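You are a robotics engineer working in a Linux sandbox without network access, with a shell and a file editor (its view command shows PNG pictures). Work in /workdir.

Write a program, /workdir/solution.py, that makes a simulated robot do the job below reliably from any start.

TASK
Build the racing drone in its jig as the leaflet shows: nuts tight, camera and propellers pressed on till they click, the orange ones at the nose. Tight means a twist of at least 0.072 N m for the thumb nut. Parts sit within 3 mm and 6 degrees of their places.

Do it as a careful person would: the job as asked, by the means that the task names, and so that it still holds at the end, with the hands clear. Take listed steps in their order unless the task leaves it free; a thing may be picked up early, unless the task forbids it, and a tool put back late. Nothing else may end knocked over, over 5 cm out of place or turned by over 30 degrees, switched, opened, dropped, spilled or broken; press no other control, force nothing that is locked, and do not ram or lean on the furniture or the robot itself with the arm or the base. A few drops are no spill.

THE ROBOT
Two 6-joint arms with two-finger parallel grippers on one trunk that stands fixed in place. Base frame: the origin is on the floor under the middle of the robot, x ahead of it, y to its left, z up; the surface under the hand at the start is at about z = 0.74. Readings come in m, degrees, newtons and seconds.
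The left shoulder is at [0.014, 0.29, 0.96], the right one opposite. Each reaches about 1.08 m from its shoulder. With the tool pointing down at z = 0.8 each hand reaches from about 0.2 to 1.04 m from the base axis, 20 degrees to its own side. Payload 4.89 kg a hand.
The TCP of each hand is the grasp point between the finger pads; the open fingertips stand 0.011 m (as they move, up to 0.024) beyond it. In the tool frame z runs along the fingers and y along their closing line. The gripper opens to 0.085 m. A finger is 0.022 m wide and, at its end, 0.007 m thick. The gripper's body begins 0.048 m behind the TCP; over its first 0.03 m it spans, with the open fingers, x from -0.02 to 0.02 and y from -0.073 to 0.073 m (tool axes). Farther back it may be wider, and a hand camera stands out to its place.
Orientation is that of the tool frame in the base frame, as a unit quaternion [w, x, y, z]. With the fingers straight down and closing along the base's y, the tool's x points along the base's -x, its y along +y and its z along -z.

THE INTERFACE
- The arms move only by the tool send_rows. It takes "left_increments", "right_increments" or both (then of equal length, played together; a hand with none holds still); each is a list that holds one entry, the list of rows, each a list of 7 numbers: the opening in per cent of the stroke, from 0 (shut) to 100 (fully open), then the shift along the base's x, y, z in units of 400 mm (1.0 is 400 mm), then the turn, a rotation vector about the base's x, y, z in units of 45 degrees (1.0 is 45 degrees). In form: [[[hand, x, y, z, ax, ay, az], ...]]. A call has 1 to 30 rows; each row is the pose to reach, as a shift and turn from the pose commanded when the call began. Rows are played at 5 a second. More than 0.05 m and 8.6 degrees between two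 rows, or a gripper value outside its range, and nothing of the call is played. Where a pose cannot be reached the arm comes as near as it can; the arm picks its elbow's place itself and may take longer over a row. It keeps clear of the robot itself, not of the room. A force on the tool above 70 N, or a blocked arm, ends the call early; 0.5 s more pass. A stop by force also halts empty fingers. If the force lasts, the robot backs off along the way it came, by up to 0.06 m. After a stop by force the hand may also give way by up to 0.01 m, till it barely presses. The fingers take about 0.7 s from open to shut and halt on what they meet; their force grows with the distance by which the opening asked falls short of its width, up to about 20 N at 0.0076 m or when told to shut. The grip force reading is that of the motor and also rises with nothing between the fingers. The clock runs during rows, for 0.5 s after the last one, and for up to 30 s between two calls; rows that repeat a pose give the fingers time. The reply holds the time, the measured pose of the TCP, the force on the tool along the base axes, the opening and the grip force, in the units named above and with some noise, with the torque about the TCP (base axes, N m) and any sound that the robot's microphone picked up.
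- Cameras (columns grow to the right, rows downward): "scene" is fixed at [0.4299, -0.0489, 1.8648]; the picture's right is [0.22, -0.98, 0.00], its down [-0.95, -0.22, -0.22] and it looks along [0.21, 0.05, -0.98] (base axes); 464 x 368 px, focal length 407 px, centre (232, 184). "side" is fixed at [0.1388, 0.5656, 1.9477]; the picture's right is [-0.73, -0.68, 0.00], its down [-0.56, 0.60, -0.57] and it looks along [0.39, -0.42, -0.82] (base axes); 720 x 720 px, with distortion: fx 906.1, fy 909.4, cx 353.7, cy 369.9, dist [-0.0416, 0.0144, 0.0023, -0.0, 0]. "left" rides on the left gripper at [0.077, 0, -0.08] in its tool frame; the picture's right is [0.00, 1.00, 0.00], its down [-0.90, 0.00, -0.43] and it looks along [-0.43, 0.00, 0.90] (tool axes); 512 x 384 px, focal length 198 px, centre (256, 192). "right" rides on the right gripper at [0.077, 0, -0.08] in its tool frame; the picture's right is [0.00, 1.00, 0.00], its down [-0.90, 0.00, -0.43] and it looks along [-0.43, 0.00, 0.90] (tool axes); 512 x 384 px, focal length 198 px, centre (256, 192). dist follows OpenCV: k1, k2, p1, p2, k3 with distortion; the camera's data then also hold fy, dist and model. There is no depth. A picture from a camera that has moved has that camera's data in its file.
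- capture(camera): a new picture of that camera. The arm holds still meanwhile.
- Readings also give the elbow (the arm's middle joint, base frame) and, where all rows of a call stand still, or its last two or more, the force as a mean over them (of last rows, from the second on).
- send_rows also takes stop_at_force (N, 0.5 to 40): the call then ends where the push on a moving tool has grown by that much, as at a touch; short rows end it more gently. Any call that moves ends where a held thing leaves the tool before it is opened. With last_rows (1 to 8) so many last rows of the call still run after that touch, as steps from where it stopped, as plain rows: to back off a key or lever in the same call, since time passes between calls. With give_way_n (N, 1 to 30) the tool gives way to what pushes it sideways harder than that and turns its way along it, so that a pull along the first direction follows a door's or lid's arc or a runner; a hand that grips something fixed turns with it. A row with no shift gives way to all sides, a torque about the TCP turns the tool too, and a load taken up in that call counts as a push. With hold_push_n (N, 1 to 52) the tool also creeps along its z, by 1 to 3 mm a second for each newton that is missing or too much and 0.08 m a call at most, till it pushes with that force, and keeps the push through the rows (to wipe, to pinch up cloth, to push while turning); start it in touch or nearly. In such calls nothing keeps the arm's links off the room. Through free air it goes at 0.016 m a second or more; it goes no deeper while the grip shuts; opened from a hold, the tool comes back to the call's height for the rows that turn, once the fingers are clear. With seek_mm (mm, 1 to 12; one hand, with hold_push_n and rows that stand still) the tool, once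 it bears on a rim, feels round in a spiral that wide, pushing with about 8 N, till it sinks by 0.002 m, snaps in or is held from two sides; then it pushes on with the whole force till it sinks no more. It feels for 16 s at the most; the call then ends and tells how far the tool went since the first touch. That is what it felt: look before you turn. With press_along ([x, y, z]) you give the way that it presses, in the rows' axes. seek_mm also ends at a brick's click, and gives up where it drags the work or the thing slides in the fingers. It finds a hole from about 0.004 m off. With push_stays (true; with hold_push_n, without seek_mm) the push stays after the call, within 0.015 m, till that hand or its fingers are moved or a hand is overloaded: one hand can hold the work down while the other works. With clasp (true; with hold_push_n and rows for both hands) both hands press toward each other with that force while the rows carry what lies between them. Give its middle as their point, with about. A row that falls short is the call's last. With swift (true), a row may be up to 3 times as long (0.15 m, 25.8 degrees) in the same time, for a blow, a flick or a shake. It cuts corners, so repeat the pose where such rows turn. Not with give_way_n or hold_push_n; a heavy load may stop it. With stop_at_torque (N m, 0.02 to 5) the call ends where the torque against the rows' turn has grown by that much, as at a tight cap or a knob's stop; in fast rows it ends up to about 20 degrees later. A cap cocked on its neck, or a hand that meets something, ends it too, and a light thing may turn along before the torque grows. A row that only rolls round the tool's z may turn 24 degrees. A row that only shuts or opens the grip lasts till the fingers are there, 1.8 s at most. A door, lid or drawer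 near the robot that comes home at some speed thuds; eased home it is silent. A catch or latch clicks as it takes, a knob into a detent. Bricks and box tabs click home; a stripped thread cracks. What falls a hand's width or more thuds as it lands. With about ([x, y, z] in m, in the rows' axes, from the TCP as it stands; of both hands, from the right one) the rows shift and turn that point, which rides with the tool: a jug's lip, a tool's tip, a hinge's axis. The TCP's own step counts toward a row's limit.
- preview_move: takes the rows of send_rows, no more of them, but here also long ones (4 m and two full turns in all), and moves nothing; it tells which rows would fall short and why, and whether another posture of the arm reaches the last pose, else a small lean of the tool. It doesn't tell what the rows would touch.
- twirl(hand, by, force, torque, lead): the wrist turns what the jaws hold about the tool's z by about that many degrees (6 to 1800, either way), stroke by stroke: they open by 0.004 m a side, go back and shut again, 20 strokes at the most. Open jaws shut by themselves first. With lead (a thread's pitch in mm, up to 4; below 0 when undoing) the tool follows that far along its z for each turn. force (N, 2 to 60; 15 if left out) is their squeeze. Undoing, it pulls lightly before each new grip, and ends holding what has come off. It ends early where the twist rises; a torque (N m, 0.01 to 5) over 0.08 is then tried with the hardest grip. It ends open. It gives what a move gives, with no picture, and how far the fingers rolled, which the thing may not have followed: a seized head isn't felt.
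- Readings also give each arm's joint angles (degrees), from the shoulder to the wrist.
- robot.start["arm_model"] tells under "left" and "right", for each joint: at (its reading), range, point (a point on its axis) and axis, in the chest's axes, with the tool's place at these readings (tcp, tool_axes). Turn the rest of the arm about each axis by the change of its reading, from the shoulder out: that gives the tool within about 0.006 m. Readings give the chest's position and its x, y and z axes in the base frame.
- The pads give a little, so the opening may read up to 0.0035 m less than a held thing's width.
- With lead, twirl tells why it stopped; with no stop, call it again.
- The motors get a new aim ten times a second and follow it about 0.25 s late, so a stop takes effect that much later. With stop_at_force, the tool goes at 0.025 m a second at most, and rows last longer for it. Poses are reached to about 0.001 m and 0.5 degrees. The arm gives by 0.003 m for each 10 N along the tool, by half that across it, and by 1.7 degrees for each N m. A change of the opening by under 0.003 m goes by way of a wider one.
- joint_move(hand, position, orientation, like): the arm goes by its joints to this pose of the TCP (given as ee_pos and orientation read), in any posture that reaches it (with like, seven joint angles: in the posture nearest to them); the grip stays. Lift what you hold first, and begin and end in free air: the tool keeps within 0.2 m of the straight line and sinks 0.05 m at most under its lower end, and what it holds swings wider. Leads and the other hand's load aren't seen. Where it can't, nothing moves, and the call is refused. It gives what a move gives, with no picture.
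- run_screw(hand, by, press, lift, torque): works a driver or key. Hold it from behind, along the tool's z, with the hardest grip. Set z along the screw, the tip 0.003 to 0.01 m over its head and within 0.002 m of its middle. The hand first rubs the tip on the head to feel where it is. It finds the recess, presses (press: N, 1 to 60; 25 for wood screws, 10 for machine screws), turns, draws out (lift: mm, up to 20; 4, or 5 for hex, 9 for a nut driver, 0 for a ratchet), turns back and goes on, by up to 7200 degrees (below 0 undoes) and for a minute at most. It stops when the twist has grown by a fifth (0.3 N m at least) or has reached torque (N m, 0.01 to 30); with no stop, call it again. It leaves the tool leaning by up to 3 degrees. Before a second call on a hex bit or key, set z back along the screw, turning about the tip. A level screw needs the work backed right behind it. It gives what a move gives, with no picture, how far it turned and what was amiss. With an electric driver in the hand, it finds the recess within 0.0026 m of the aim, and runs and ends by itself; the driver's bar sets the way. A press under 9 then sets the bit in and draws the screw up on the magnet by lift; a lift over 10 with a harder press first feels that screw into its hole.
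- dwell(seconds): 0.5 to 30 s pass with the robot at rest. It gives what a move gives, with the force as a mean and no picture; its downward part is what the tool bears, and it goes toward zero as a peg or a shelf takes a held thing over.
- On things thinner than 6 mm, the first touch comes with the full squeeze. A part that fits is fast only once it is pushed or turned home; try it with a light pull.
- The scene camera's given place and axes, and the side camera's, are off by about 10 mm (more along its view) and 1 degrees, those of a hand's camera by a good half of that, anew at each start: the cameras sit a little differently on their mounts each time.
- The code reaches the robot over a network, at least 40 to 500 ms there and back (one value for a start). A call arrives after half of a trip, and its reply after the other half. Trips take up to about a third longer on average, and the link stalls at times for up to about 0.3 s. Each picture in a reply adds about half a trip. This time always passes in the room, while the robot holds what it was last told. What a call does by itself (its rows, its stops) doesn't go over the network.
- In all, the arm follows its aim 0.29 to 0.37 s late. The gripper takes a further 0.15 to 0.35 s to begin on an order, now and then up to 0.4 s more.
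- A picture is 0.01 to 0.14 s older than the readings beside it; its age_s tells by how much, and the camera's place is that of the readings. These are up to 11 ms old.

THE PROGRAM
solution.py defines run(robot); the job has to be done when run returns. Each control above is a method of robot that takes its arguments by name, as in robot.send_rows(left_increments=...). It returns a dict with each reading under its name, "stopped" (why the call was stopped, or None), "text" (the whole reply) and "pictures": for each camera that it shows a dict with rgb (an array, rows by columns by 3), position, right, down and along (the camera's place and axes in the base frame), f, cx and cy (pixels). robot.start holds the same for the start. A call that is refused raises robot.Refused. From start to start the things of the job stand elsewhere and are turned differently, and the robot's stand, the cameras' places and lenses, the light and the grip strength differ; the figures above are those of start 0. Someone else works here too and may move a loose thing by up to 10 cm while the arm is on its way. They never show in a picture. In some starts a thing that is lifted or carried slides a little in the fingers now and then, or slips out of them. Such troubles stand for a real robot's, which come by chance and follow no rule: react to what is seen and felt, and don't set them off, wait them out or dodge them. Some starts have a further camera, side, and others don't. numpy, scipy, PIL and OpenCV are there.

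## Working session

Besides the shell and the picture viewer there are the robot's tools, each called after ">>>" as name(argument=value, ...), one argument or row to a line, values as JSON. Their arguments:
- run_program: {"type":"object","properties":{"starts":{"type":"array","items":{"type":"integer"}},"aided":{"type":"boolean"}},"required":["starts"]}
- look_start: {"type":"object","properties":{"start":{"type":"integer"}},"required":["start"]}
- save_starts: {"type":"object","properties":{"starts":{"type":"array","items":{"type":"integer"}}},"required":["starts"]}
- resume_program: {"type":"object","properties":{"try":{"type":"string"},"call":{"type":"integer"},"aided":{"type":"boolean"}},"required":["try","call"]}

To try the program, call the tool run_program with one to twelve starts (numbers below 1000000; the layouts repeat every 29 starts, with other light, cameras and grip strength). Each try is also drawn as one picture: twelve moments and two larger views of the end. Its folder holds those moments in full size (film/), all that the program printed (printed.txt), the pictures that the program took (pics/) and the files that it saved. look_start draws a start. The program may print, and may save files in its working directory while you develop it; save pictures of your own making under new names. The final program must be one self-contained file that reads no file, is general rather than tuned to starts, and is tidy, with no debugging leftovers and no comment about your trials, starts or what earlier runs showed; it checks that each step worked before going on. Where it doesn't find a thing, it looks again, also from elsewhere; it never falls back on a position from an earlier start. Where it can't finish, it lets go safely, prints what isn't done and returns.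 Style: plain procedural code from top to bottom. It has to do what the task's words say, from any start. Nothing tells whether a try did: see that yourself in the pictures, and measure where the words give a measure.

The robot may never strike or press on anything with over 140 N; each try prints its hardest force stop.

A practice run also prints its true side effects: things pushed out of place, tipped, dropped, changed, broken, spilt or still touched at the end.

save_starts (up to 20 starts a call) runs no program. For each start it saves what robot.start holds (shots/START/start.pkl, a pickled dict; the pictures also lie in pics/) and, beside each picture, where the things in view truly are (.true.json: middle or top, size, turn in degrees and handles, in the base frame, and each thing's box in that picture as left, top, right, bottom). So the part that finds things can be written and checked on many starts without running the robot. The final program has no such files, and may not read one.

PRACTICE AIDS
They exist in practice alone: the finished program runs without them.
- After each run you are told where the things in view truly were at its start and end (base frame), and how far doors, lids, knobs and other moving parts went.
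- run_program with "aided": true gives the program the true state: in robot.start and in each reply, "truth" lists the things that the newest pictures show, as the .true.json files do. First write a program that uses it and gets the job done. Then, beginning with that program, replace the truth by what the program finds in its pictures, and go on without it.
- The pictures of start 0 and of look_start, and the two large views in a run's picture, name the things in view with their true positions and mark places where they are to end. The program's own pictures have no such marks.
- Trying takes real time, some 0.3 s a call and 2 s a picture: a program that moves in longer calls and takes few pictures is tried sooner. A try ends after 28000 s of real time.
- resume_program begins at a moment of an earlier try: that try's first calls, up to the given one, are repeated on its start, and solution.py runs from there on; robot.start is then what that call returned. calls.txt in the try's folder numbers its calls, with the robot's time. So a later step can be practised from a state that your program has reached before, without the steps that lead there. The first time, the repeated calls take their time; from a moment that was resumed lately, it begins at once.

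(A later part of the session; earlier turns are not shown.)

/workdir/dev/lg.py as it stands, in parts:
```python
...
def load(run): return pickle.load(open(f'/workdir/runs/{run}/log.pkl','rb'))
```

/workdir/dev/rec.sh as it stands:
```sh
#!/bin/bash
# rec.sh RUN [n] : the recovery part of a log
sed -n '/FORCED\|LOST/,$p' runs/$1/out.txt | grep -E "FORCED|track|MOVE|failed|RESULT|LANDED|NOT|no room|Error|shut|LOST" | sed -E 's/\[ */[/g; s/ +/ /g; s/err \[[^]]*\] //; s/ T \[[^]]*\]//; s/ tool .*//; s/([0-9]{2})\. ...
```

```bash
cd /workdir; for s in 7 9 3 0 4; do echo "== $s"; dev/rec.sh 025_start$s 60 | grep -v "LOST\|NOT ON\|shut" | cut -c1-120; done; python3 - <<'EOF'
import sys,glob; sys.path.insert(0,'/workdir/dev')
import pickle,collections
C=collections.Counter()
for d in sorted(glob.glob('/workdir/runs/0[12][3459]_*/log.pk2')):
    f=open(d,'rb')
    while True:
        try: e=pickle.load(f)
        except EOFError: break
        if isinstance(e[2],dict):
            for l in e[2].get('text','').split('\n'):
                if 'out of reach' in l or 'leant' in l: C[d.split('/')[-2],l.split('(row')[-1].split(':',1)[-1][:45]]+=1
print(C)
EOF
```

```text
== 7
 track 157 arm 3 [42 214 17 ] -> [42 214 17 ] (0, 0) tilt 0 score 0.81 met 0.85 False False
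MOVE arm left final 2 [731 161 740 105] [0 0]
RESULT 3 arm True 176
MOVE speed controller left final 15 [423 64 740 58] [0 0]
RESULT 4 speed controller True 193
MOVE flight controller left final 18 [478 306 740 99] [0 0]
RESULT 5 flight controller True 212
MOVE standoff right final 10 [647 -388 739 0. ] [0 0]
FORCED travel standoff [34 34 132 ] 224
 track 234 standoff 3 [30 -37 13] -> [25 -29 36] (0, 90) tilt 90 score 0.82 met 0.82 True True
MOVE standoff right final 9 [524 -6. 739 30 ] [0 0]
RESULT 7t standoff True 253
MOVE standoff right final 10 [524 34 739 0. ] [0 0]
FORCED travel standoff [-70 27 132 ] 266
 track 277 standoff 3 [-247 111 5.82] -> [-247 111 5.82] (0, 90) tilt 90 score 0.86 met 0.99 False False
MOVE standoff right final 24 [942 -256 739 -5. ] [0 0]
RESULT 8t standoff True 297
MOVE standoff left aside 50 [413 118 745 65] [0 90]
MOVE standoff left final 8 [484 46 739 60 ] [0 0]
FORCED hover standoff 329
 track 340 standoff 3 [-36 -38 22 ] -> [-33 -34 44] (0, 0) tilt 0 score 0.70 met 0.70 True True
 LANDED
RESULT 9h standoff True 340
== 9
FORCED hover flight controller 184
 track 195 flight controller 3 [-24 -5.1 8. ] -> [-0.09 -0.23 44] (0, 0) tilt 1 score 0.39 met 0.95 True True
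 LANDED
RESULT 5h flight controller True 195
MOVE camera left final 10 [811 271 740 56] [0 0]
MOVE camera left final 2 [576 110 740 0. ] [0 0]
RESULT 6h camera True 237
MOVE standoff right final 10 [481 -197 739 0. ] [0 0]
FORCED hover standoff 250
 track 260 standoff 3 [13 35 13] -> [11 35 33] (0, 90) tilt 109 score 0.74 met 0.74 True True
MOVE standoff right final 11 [576 -111 739 -5. ] [0 0]
RESULT 7h standoff True 281
== 3
FORCED travel standoff [-4.08 -77 132 ] 146
 track 156 standoff 3 [-6.25 -92 22 ] -> [-6.22 -91 22 ] (0, 0) tilt 0 score 0.65 met 0.97 False True
MOVE standoff right aside 1 [660 -71 747 35] [0 0]
MOVE standoff right final 8 [524 -2. 739 30 ] [0 0]
RESULT 7t standoff True 194
MOVE standoff right final 11 [649 -349 750 -5. ] [0 0]
FORCED hover standoff 208
 track 219 standoff 3 [-34 25 22 ] -> [-33 35 45] (0, 0) tilt 2 score 0.61 met 0.61 True True
 LANDED
RESULT 8h standoff True 219
MOVE standoff right final 23 [672 -431 739 0. ] [0 0]
FORCED travel standoff [-30 -71 134 ] 232
 track 239 standoff 2 [5.15 -451 14 ] -> [5.01 -451 14 ] (0, 0) tilt 0 score 0.76 met 1.00 False False
MOVE standoff right final 19 [671 -431 739 -173] [0 0]
RESULT 9t standoff True 259
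== 0
FORCED travel arm [2.03 81 113 ] 94
 track 104 arm 3 [21 118 8. ] -> [23 126 24] (0, 0) tilt 0 score 0.69 met 0.74 True True
MOVE arm left aside 33 [908 -62 740 73] [0 0]
 track 127 arm 3 [164 37 15 ] -> [174 30 16] (90, 90) tilt 95 score 0.70 met 0.70 True True
MOVE arm left aside 3 [825 164 748 -116] [0 0]
MOVE arm left final 3 [590 -31 740 -120 ] [0 0]
RESULT 2t arm True 160
MOVE arm left aside 71 [895 -66 747 68 ] [90 90]
MOVE arm right aside 9 [498 -156 755 60 ] [90 90]
MOVE arm left aside 5 [522 -166 755 65] [-90 90]
MOVE arm right aside 1 [509 -161 755 64 ] [90 90]
MOVE arm left final 8 [621 111 740 60 ] [0 0]
NO MOVE []
 track 235 arm 3 [-107 208 17 ] -> [-106 207 17 ] (0, 0) tilt 0 score 0.70 met 0.88 False False
MOVE arm left final 6 [618 114 740 57] [0 0]
FORCED travel arm [-58 58 113 ] 245
 track 255 arm 3 [-11 132 17 ] -> [-12 132 18] (0, 0) tilt 5 score 0.78 met 0.80 True True
MOVE arm left aside 7 [693 55 751 37] [0 0]
MOVE arm left final 7 [485 -136 740 30 ] [0 0]
RESULT 3t arm True 285
MOVE speed controller left final 14 [590 340 740 -67] [0 0]
FORCED travel speed controller [-48 100 111 ] 295
 track 305 speed controller 3 [-46 134 4.5 ] -> [-46 133 4.5 ] (0, 0) tilt 0 score 0.85 met 0.85 False False
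MOVE speed controller left aside 7 [711 103 740 -8.26] [0 0]
MOVE speed controller right final 11 [582 -70 740 0. ] [0 0]
RESULT 4t speed controller True 343
MOVE flight controller left final 11 [748 290 740 8.13] [0 0]
FORCED travel flight controller [-2.12 35 112 ] 354
 track 362 flight controller 2 [206 0.74 8. ] -> [281 -55 97] (0, 180) tilt 125 score 0.19 met 0.19 True True
 track 370 flight controller 3 [-6.2 70 8. ] -> [-6.49 70 12] (0, 0) tilt 0 score 0.49 met 0.96 False True
MOVE flight controller left aside 10 [760 40 747 -1.63] [0 0]
MOVE flight controller left final 9 [600 -54 740 0. ] [0 0]
RESULT 5t flight controller True 401
== 4
FORCED travel top plate [0.06 0. 114 ] 227
 track 237 top plate 3 [-18 -84 8. ] -> [-14 -80 22] (0, 0) tilt 20 score 0.59 met 0.59 True True
MOVE top plate right aside 17 [702 -60 761 -154] [0 0]
MOVE top plate right final 1 [520 -2. 740 -150] [0 0]
FORCED travel top plate [-39 -4.1 114 ] 264
 track 274 top plate 3 [-111 -9.71 4.55] -> [-107 -11 17] (0, 0) tilt 20 score 0.65 met 0.65 True True
MOVE top plate right aside 4 [609 9.13 756 -166] [0 0]
MOVE top plate right final 1 [476 30 740 180] [0 0]
RESULT 11tt top plate True 305
Counter({('025_start0', ' the arm would meet the other arm; short by 0'): 20, ('025_start2', ' the arm would meet the other arm; short by 0'): 5, ('025_start6', ' the arm would meet the other arm; short by 0'): 5, ('025_start1', " the arm would meet the robot's body; short b"): 1})
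```

```bash
cd /workdir; ls; wc -l src/*.py; cat mk.sh; cat dev/ed.py
```

```text
__pycache__
dev
mk.sh
pics
runs
shots
solution.py
src
start0
tmp
   237 src/a_base.py
   148 src/b_shapes.py
   204 src/c_sight.py
    98 src/d_jig.py
   213 src/e_stock.py
   109 src/e_tilted.py
   267 src/f_plan.py
   558 src/g_work.py
    20 src/x1.py
    39 src/x10.py
    41 src/x11.py
    52 src/x12.py
    57 src/x13.py
    26 src/x2.py
    32 src/x3.py
    16 src/x4.py
     9 src/x5.py
   130 src/x6.py
    39 src/x7.py
    48 src/x8.py
    91 src/x9.py
    29 src/x_common.py
    54 src/z_log.py
  2517 total
#!/bin/bash
# mk.sh dev [checkpoint] | mk.sh final
cd /workdir/src
if [ "$1" = final ]; then cat [a-w]_*.py | grep -v '# dev$' > ../solution.py
else cat [a-w]_*.py $EXTRA z_log.py > ../solution.py; [ -n "$2" ] && echo "RESUME = '/workdir/runs/$2.pkl'" >> ../solution.py; fi
python3 -m py_compile ../solution.py
def sub(path, old, new, n=1):
    s=open(path).read(); assert s.count(old)==n,(path,old,s.count(old)); open(path,'w').write(s.replace(old,new))
def between(path, first, last, new):
    s=open(path).read(); a=s.index(first); b=s.index(last,a) if last else len(s); open(path,'w').write(s[:a]+new+s[b:])
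A,B,C,D,E,F,G=('/workdir/src/'+n for n in ('a_base.py','b_shapes.py','c_sight.py','d_jig.py','e_stock.py','f_plan.py','g_work.py'))
```

```bash
cd /workdir; cat src/a_base.py src/b_shapes.py
```

```text
"""Builds the racing drone in its jig. Lengths are in mm and angles in degrees; poses are 4 x 4 matrices."""
from functools import lru_cache
from itertools import product

import cv2
import numpy as np
from scipy.ndimage import map_coordinates
from scipy.spatial.transform import Rotation

HANDS = ("left", "right")
SIDE = {"left": 1, "right": -1}
CORNERS = ((1, 1), (-1, 1), (-1, -1), (1, -1))
AROUND = np.array([(np.cos(angle), np.sin(angle)) for angle in np.arange(8) * np.pi / 4])
PROPELLERS = ("orange propeller", "teal propeller")
W = {}  # all that is known of the robot and the bench


# ---------------------------------------------------------------- poses

def pose(place=(0, 0, 0), turn=(0, 0, 0)):
    """The pose at a place, turned by a rotation vector."""
    result = np.eye(4)
    result[:3, :3] = cv2.Rodrigues(np.radians(turn, dtype=float))[0]
    result[:3, 3] = place
    return result


def flat(x, y, z, yaw=0.0):
    return pose((x, y, z), (0, 0, yaw))


def inverse(frame):
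    return np.linalg.inv(frame)


def apply(frame, points):
    return np.asarray(points, float) @ frame[:3, :3].T + frame[:3, 3]


def turn_of(frame):
    return Rotation.from_matrix(frame[:3, :3]).as_rotvec(degrees=True)


def yaw_of(frame):
    return np.degrees(np.arctan2(frame[1, 0] - frame[0, 1], frame[0, 0] + frame[1, 1]))


def raised(frame, height):
    return pose((0, 0, height)) @ frame


def turned(frame, pivot, turn):
    """A pose turned about a point, by a rotation vector in the base's axes."""
    return pose(pivot, turn) @ pose(-np.asarray(pivot)) @ frame


def length(vector):
    return np.sqrt(np.square(vector).sum(-1))


def cross(first, second):
    return np.array([first[k - 2] * second[k - 1] - first[k - 1] * second[k - 2] for k in range(3)])


def unit(vector):
    return vector / (length(vector)[..., None] + 1e-12)


def wrapped(angle):
    return (angle + 180) % 360 - 180


def apart(first, second):
    """The distance and the angle between two poses."""
    return length(first[:3, 3] - second[:3, 3]), length(turn_of(first @ inverse(second)))


DOWN = pose(turn=(0, 180, 0))
LENS = pose((77, 0, -80), (0, -25.45, 0)) @ flat(0, 0, 0, 90)
PINCH = pose((0, 0, 21))  # where the fingertips hold a part


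def hand_pose(place, yaw=0.0, lean=(0, 0)):
    """The tool pointing down with its camera behind it as seen along yaw, then leant about the base's x and y."""
    return pose(place, (lean[0], lean[1], 0)) @ flat(0, 0, 0, yaw) @ DOWN


def yaw_and_lean(tool):
    axis = cross((0, 0, -1), tool[:3, 2])
    lean = unit(axis) * np.degrees(np.arctan2(length(axis), -tool[2, 2]))
    return yaw_of(pose(turn=-lean) @ tool @ DOWN), lean[:2]


def reach_of_tips(gap):
    """How far the fingertips stand beyond the TCP at an opening."""
    return np.sqrt(57.5 ** 2 - (gap / 2 - 5.5) ** 2) - 33.0


# ---------------------------------------------------------------- the arms

UPPER_ARM, FOREARM, WRIST_OFFSET, WRIST_LINK, HAND_LENGTH = 425.0, 392.0, 134.0, 100.0, 242.0


def posture(hand, tool):
    """How the arm stands with its tool at a pose: spare reach, two joint angles and balls that enclose its links."""
    mirror = np.array([1, -SIDE[hand], 1])
    root = W["root"][hand] * mirror
    tip, ahead, fingers = tool[:3, 3] * mirror, -tool[:3, 0] * mirror, tool[:3, 2] * mirror
    wrist = tip - HAND_LENGTH * fingers
    out = wrist - root
    pan = np.arctan2(out[1], out[0]) - np.arcsin(min(1.0, WRIST_OFFSET / length(out[:2])))
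    along, inward = np.array([np.cos(pan), np.sin(pan), 0]), np.array([-np.sin(pan), np.cos(pan), 0])
    link = unit(cross(fingers, inward))
    knuckle = wrist - WRIST_LINK * link
    run, rise = (knuckle - root) @ along, knuckle[2] - root[2]
    span = np.hypot(run, rise)
    bend = np.arccos(np.clip((span ** 2 - UPPER_ARM ** 2 - FOREARM ** 2) / (2 * UPPER_ARM * FOREARM), -1, 1))
    lift = np.arctan2(run, rise) - np.arctan2(FOREARM * np.sin(bend), UPPER_ARM + FOREARM * np.cos(bend))
    elbow = root + UPPER_ARM * (np.sin(lift) * along + np.array([0, 0, np.cos(lift)]))
    roll = np.arctan2(cross(link, ahead) @ fingers, link @ ahead)
    balls = np.array([elbow - 5 * inward, knuckle - 147 * inward, knuckle - 10 * link, wrist - 20 * fingers,
                      wrist + 80 * fingers]) * mirror
    return {"spare": UPPER_ARM + FOREARM - span, "pan": np.degrees(pan), "roll": np.degrees(roll),
            "balls": balls, "radii": np.array([58, 45, 45, 45, 45])}


def reachable(hand, tool):
    """Whether the arm gets its tool to a pose, and keeps off the walls there."""
    stance = posture(hand, tool)
    sideways = stance["balls"][:, 1] * SIDE[hand] + stance["radii"]
    return stance["spare"] > 8 and abs(stance["roll"]) < 168 and sideways.max() < W["wall"][hand] - 15


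def unwound_yaw(hand, tool):
    """The tool's yaw, counted so that the last joint gets from one such yaw to any other within its range."""
    stance = posture(hand, tool)
    near = (stance["roll"] - stance["pan"]) * SIDE[hand]
    return near + wrapped(yaw_and_lean(tool)[0] - near)


def note(reply):
    """Takes in the readings of a reply. After a stop, both arms go on from where they are."""
    W["reply"] = reply
    W["heard"] += str(reply.get("heard", ""))
    for hand in HANDS:
        w, x, y, z = reply[hand + "_orientation"]
        turn = Rotation.from_quat([x, y, z, w]).as_rotvec(degrees=True)
        W["tool"][hand] = pose(1000 * np.array(reply[hand + "_ee_pos"]), turn)
        W["gap"][hand] = 1000 * reply[hand + "_finger_gap"]
        W["force"][hand] = np.array(reply[hand + "_wrist_force"])
    if reply.get("stopped"):
        W["aim"] = dict(W["tool"])
    return reply


def play(hand, path, gap=None, **options):
    """Moves the tool through the poses of a path, a row each, until something stops it."""
    if gap is not None:
        W["grip"][hand] = float(np.clip(gap / 0.85, 0, 100))
    for first in range(0, len(path), 22):
        part, start = path[first:first + 22], W["aim"][hand]
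        rows = [[W["grip"][hand], *((goal[:3, 3] - start[:3, 3]) / 400).tolist(),
                 *(turn_of(goal @ inverse(start)) / 45).tolist()] for goal in part]
        reply = note(W["robot"].send_rows(**{hand + "_increments": [rows]}, **options))
        W["aim"][hand] = part[-1]
        distance, angle = apart(part[-1], W["tool"][hand])
        settled = first + 22 >= len(path)
        if reply["stopped"] or "hold_push_n" in options or (settled and (distance > 8 or angle > 3)):
            W["aim"][hand] = W["tool"][hand]
            break
    return reply


def line(hand, start, goal, step=40.0):
    """The poses on the straight way from one pose to another."""
    yaws = unwound_yaw(hand, start), unwound_yaw(hand, goal)
    leans = yaw_and_lean(start)[1], yaw_and_lean(goal)[1]
    turning = np.hypot(yaws[1] - yaws[0], length(leans[1] - leans[0]))
    count = int(np.ceil(max(apart(start, goal)[0] / step, turning / 7.5, 1)))
    return [hand_pose(start[:3, 3] * (1 - t) + goal[:3, 3] * t, yaws[0] * (1 - t) + yaws[1] * t,
                      leans[0] * (1 - t) + leans[1] * t) for t in np.arange(1, count + 1) / count]


def glide(hand, *goals, gap=None, step=40.0, rest=2, **options):
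    """Moves straight from goal to goal and rests at the last one for some rows."""
    path = [W["aim"][hand]]
    for goal in goals:
        path += line(hand, path[-1], goal, step)
    return play(hand, path[1:] + [path[-1]] * rest, gap, **options)


def settle(hand, goal, tolerance):
    """Brings the tool closely to a pose. The arm ignores very small steps, so it backs off and comes again."""
    for attempt in range(5):
        distance, angle = apart(W["tool"][hand], goal)
        if distance < tolerance and angle < 0.45:
            break
        if attempt:
            miss = 0.7 * (W["tool"][hand][:3, 3] - goal[:3, 3])
            W["aim"][hand] = pose(miss) @ turned(goal, goal[:3, 3], 0.7 * turn_of(W["tool"][hand] @ inverse(goal)))
        play(hand, [raised(goal @ flat(0, 0, 0, 1.3), 3), goal, goal, goal])
    return apart(W["tool"][hand], goal)[0] < 2


def lower(hand, stages, force=3.0):
    """Goes straight down until it touches, in stages: each a height and the step by which it is approached."""
    path, top = [W["aim"][hand]], W["tool"][hand][2, 3]
    for height, step in stages:
        if height < top:
            path += line(hand, path[-1], raised(path[-1], height - top), step)
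            top = height
    return bool(play(hand, path[1:] + path[-1:], stop_at_force=force)["stopped"])


def squeeze(hand, gap):
    """Opens or shuts the fingers and waits for them."""
    return play(hand, [W["aim"][hand]] * 4, gap)


def park(hand):
    """Takes a hand up and back, out of the other one's way."""
    rest = hand_pose((420, 330 * SIDE[hand], W["table"] + 290))
    if apart(W["aim"][hand], rest)[0] > 20:
        glide(hand, raised(W["aim"][hand], max(0, W["table"] + 170 - W["aim"][hand][2, 3])), rest, gap=85, rest=0)


def begin(robot):
    W.clear()
    W.update(robot=robot, heard="", tool={}, gap={}, force={}, mount={hand: np.eye(4) for hand in HANDS},
             offsets={hand: [] for hand in HANDS}, tint={hand: TABLE_RGB for hand in HANDS}, sighted=set(),
             wall={hand: np.inf for hand in HANDS}, load={hand: None for hand in HANDS}, table=740.0,
             loose=[], built=[], dropped=False, faults=[])
    start = note(robot.start)
    W["aim"] = dict(W["tool"])
    W["grip"] = {hand: min(100.0, W["gap"][hand] / 0.85) for hand in HANDS}
    W["root"] = {hand: 1000 * (np.array(start["arm_model"][hand]["point"][0]) + start["chest position"])
                 for hand in HANDS}


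# ---------------------------------------------------------------- shapes

OTHER, TABLE, UNSEEN, WHITE, GREY, DARK, RED, ORANGE, GOLD, GREEN, TEAL, BLUE, PURPLE, KNOWN = range(14)
UP = np.array([0.0, 0.0, 1.0])


def prism(colour, outline, low, high, edges="all", frame=np.eye(4)):
    """A convex solid: an anticlockwise outline between two heights. Edges tells which of them show crisply."""
    foot = np.c_[outline, np.full(len(outline), float(low))]
    top, along = foot + (high - low) * UP, np.roll(foot, -1, 0) - foot
    out = unit(np.cross(along, UP))
    lines = [(top[i], along[i], out[i], UP) for i in range(len(top)) if edges != "none"]
    if edges == "all":
        lines += [(foot[i], along[i], out[i], -UP) for i in range(len(top))]
        lines += [(foot[i], top[i] - foot[i], out[i], out[i - 1]) for i in range(len(top))]
    marks = []
    for start, run, first, second in lines:
        count = int(np.clip(length(run) / 2.5, 1, 24))
        marks += [(start + (0.1 + 0.8 * (k + 0.5) / count) * run, unit(run), first, second) for k in range(count)]
    normals = np.vstack([UP, -UP, out])
    solid = {"colour": colour, "corners": np.vstack([foot, top]), "marks": np.reshape(marks, (-1, 4, 3)),
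             "faces": np.c_[normals, np.r_[-high, low, -(out * foot).sum(1)]]}
    return moved(solid, frame)


def moved(solid, frame):
    marks = solid["marks"] @ frame[:3, :3].T
    marks[:, 0] += frame[:3, 3]
    return {"colour": solid["colour"], "corners": apply(frame, solid["corners"]), "marks": marks,
            "faces": solid["faces"] @ inverse(frame)}


def box(colour, xs, ys, zs, edges="all", frame=np.eye(4)):
    return prism(colour, [(xs[0], ys[0]), (xs[1], ys[0]), (xs[1], ys[1]), (xs[0], ys[1])], *zs, edges, frame)


def drum(colour, centre, radius, zs, edges="all", frame=np.eye(4)):
    angles = np.arange(16) * np.pi / 8
    return prism(colour, centre + 1.013 * radius * np.c_[np.cos(angles), np.sin(angles)], *zs, edges, frame)


def shape_of(*solids):
    """Solids gathered into arrays. A mark is a point of an edge, the edge's direction and its faces' normals."""
    most = max(len(solid["faces"]) for solid in solids)
    return {"solids": solids, "colours": np.array([solid["colour"] for solid in solids]),
            "corners": np.vstack([solid["corners"] for solid in solids]),
            "faces": np.array([np.resize(solid["faces"], (most, 4)) for solid in solids]),
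            "marks": np.vstack([solid["marks"] for solid in solids]),
            "mark_colours": np.concatenate([[solid["colour"]] * len(solid["marks"]) for solid in solids])}


def cast(shape, eye, rays):
    """How far rays go until they meet a shape, and the colour that they meet."""
    faces = shape["faces"].astype(np.float32)
    slopes = faces[..., :3] @ rays.T.astype(np.float32) + 1e-9
    crossings = -(faces @ np.append(eye, 1).astype(np.float32))[..., None] / slopes
    entry = np.where(slopes < 0, crossings, 0).max(1)
    entry[entry >= np.where(slopes > 0, crossings, np.inf).min(1)] = np.inf
    return entry.min(0), np.where(np.isinf(entry.min(0)), OTHER, shape["colours"][entry.argmin(0)])


def skin_of(shape):
    """Points all over a shape's solids, closer together on the small ones."""
    points = []
    for solid in shape["solids"]:
        foot, top = np.split(solid["corners"], 2)
        step = np.clip(np.ptp(solid["corners"], axis=0).min() / 4, 3.5, 12)
        ends = np.hstack([foot, top])
        rim = np.vstack([np.linspace(first, second, int(length((second - first)[:3]) / step) + 1, endpoint=False)
                         for first, second in zip(ends, np.roll(ends, -1, 0))])
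        points += list(np.linspace(rim[:, :3], rim[:, 3:], int(length(top[0] - foot[0]) / step) + 2))
        rings = int(-(solid["faces"][2:] @ np.append(foot.mean(0), 1)).max() / step)
        points += [ring.reshape(-1, 3) for ring in np.linspace(ends.mean(0), rim, rings + 1, endpoint=False)]
    return np.vstack(points)


def hand_shape(gap):
    """The wrist, the gripper's camera and body and the fingers at an opening, in the tool's frame."""
    tip, pad = reach_of_tips(gap), gap / 2
    solids = [drum(DARK, (0, 0), 46, (-290, -150), "none"), box(DARK, (30, 95), (-23, 23), (-125, -80), "none"),
              drum(DARK, (0, 0), 40, (-150, -78), "none"), box(DARK, (-20, 20), (-32, 32), (-78, -49), "none")]
    for side in (0, 180):
        across = flat(0, 0, 0, side) @ pose(turn=np.full(3, 120 / np.sqrt(3)))
        solids += [box(DARK, (pad, pad + 7), (tip - 38, tip), (-11, 11), "none", across),
                   prism(DARK, [(pad + 6, tip - 48), (pad + 17, tip - 48), (pad + 14, tip - 9), (pad + 6, tip - 6)],
                         -8, 8, "none", across),
                   prism(DARK, [(8, -72), (20, -78), (pad + 13, tip - 46), (pad + 7, tip - 39), (pad + 2, tip - 44)],
                         -18, 18, "none", across),
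                   prism(DARK, [(20, -84), (68, -84), (pad + 33, tip - 48), (pad + 25, tip - 44), (pad + 8, tip - 44)],
                         -13, 13, "none", across)]
    return shape_of(*solids)


def mirrored(side):
    """The outline whose one half is given, about the x axis."""
    return [(x, -y) for x, y in side] + [(x, y) for x, y in side[::-1] if y]


def propeller_shape(colour):
    blade = mirrored([(8, 4.7), (20, 7.8), (34, 8.45), (50, 6.65), (63.4, 2.1)])
    return shape_of(drum(colour, (0, 0), 7.2, (0, 16.6)),
                    *(prism(colour, blade, -0.5, 0.5, frame=flat(0, 0, 4.9, yaw) @ pose(turn=(21, 0, 0)))
                      for yaw in (0, 180)))


EAR = mirrored([(20, 8), (48, 8), (52, 6.9), (55, 4), (56.1, 0)])
SHAPES = {
    "jig": shape_of(box(WHITE, (-107.65, 107.65), (-107.65, 107.65), (0, 6.7), "top"),
                    box(WHITE, (-65, 65), (-48, 48), (0, 21), "none"),
                    *(drum(WHITE, (88.4 * x, 88.4 * y), 11, (0, 24.5), "none") for x, y in CORNERS),
                    box(DARK, (-42, 42), (-42, 42), (21, 24.5), "none"),
                    box(DARK, (-64, 58), (-16, 16), (21, 24.5), "none"),
                    box(ORANGE, (-63.4, -38.2), (-12.6, 12.6), (24.5, 31.7), "top"),
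                    box(DARK, (-60.4, -41.2), (-9.6, 9.6), (24.5, 31.8), "none"),
                    *(drum(GREY, (15.25 * x, 15.25 * y), 1.5, (24.5, 54.5), "none") for x, y in CORNERS),
                    *(drum(GREY, (34 * x, 34 * y), 2, (24.5, 72.5), "none") for x, y in CORNERS)),
    "arm": shape_of(box(DARK, (13.8, 115), (-7.9, 7.9), (0, 5)), box(GOLD, (56.8, 60.4), (-3.4, 3.4), (5, 8.2)),
                    drum(DARK, (125, 0), 15.3, (0, 8)), drum(DARK, (125, 0), 13, (8, 21), "none"),
                    drum(GREY, (125, 0), 12.7, (21, 24.9), "top"), drum(GREY, (125, 0), 2.5, (24.9, 34), "none")),
    "speed controller": shape_of(box(DARK, (-21, 21), (-21, 21), (0, 3), "none"),
                                 box(GOLD, (21, 40.6), (-7.7, 7.7), (1.4, 7.9)),
                                 box(BLUE, (-19.9, 20.6), (-11.6, 11.6), (3, 7.2)),
                                 box(BLUE, (-11, 11), (-20.6, 20.6), (3, 6.6)),
                                 *(drum(DARK, (15.25 * x, 15.25 * y), 3.3, (3, 9), "none") for x, y in CORNERS)),
    "flight controller": shape_of(box(GREEN, (-19, 19), (-19, 19), (0, 3), "none"),
                                  box(DARK, (-17, 17), (-11, 11), (-0.05, 0)),
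                                  box(DARK, (-14, 7), (-7.5, 7.5), (3, 8.8), "none"),
                                  prism(WHITE, [(-13.7, 0), (-3.8, -6.9), (-3.8, 6.9)], 8.8, 9),
                                  box(WHITE, (-3.8, 6.3), (-2.6, 2.6), (8.8, 9)),
                                  box(WHITE, (12.9, 18.3), (-8.1, 8.1), (8.3, 8.5)),
                                  box(WHITE, (-7, 7), (13.3, 18.7), (8.3, 8.5)),
                                  box(GREY, (-7, 7), (-18.7, -13.3), (8.3, 8.5), "none"),
                                  *(drum(DARK, (15.25 * x, 15.25 * y), 3.3, (3, 9), "none") for x, y in CORNERS)),
    "camera": shape_of(box(RED, (-9.1, 9.1), (-9.1, 9.1), (0, 23.8)),
                       drum(DARK, (0, 0), 6.4, (9.1, 17.8), frame=pose((0, 0, 15.9), (0, -90, 0)))),
    "standoff": shape_of(drum(PURPLE, (0, 0), 5.75, (0.2, 29.6))),
    "top plate": shape_of(box(DARK, (-48, 48), (-19.1, 19.1), (0, 3)),
                          box(GREY, (-20, 20), (-17.8, 17.8), (3, 9.1), "top"),
                          *(prism(DARK, EAR, 0, 3, frame=flat(0, 0, 0, yaw)) for yaw in (45, 135, 225, 315))),
    "nut": shape_of(drum(GOLD, (0, 0), 7.35, (0.7, 9.4))),
    "orange propeller": propeller_shape(ORANGE),
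    "teal propeller": propeller_shape(TEAL),
}
WINDINGS = shape_of(drum(ORANGE, (0, 0), 11.1, (-0.3, -0.2)))  # of the motor under a propeller
NUTS = shape_of(*(drum(GOLD, (34 * x, 34 * y), 7.35, (64.6, 73.3)) for x, y in CORNERS))  # on the frame
SKINS = {kind: skin_of(shape) for kind, shape in SHAPES.items()}
```

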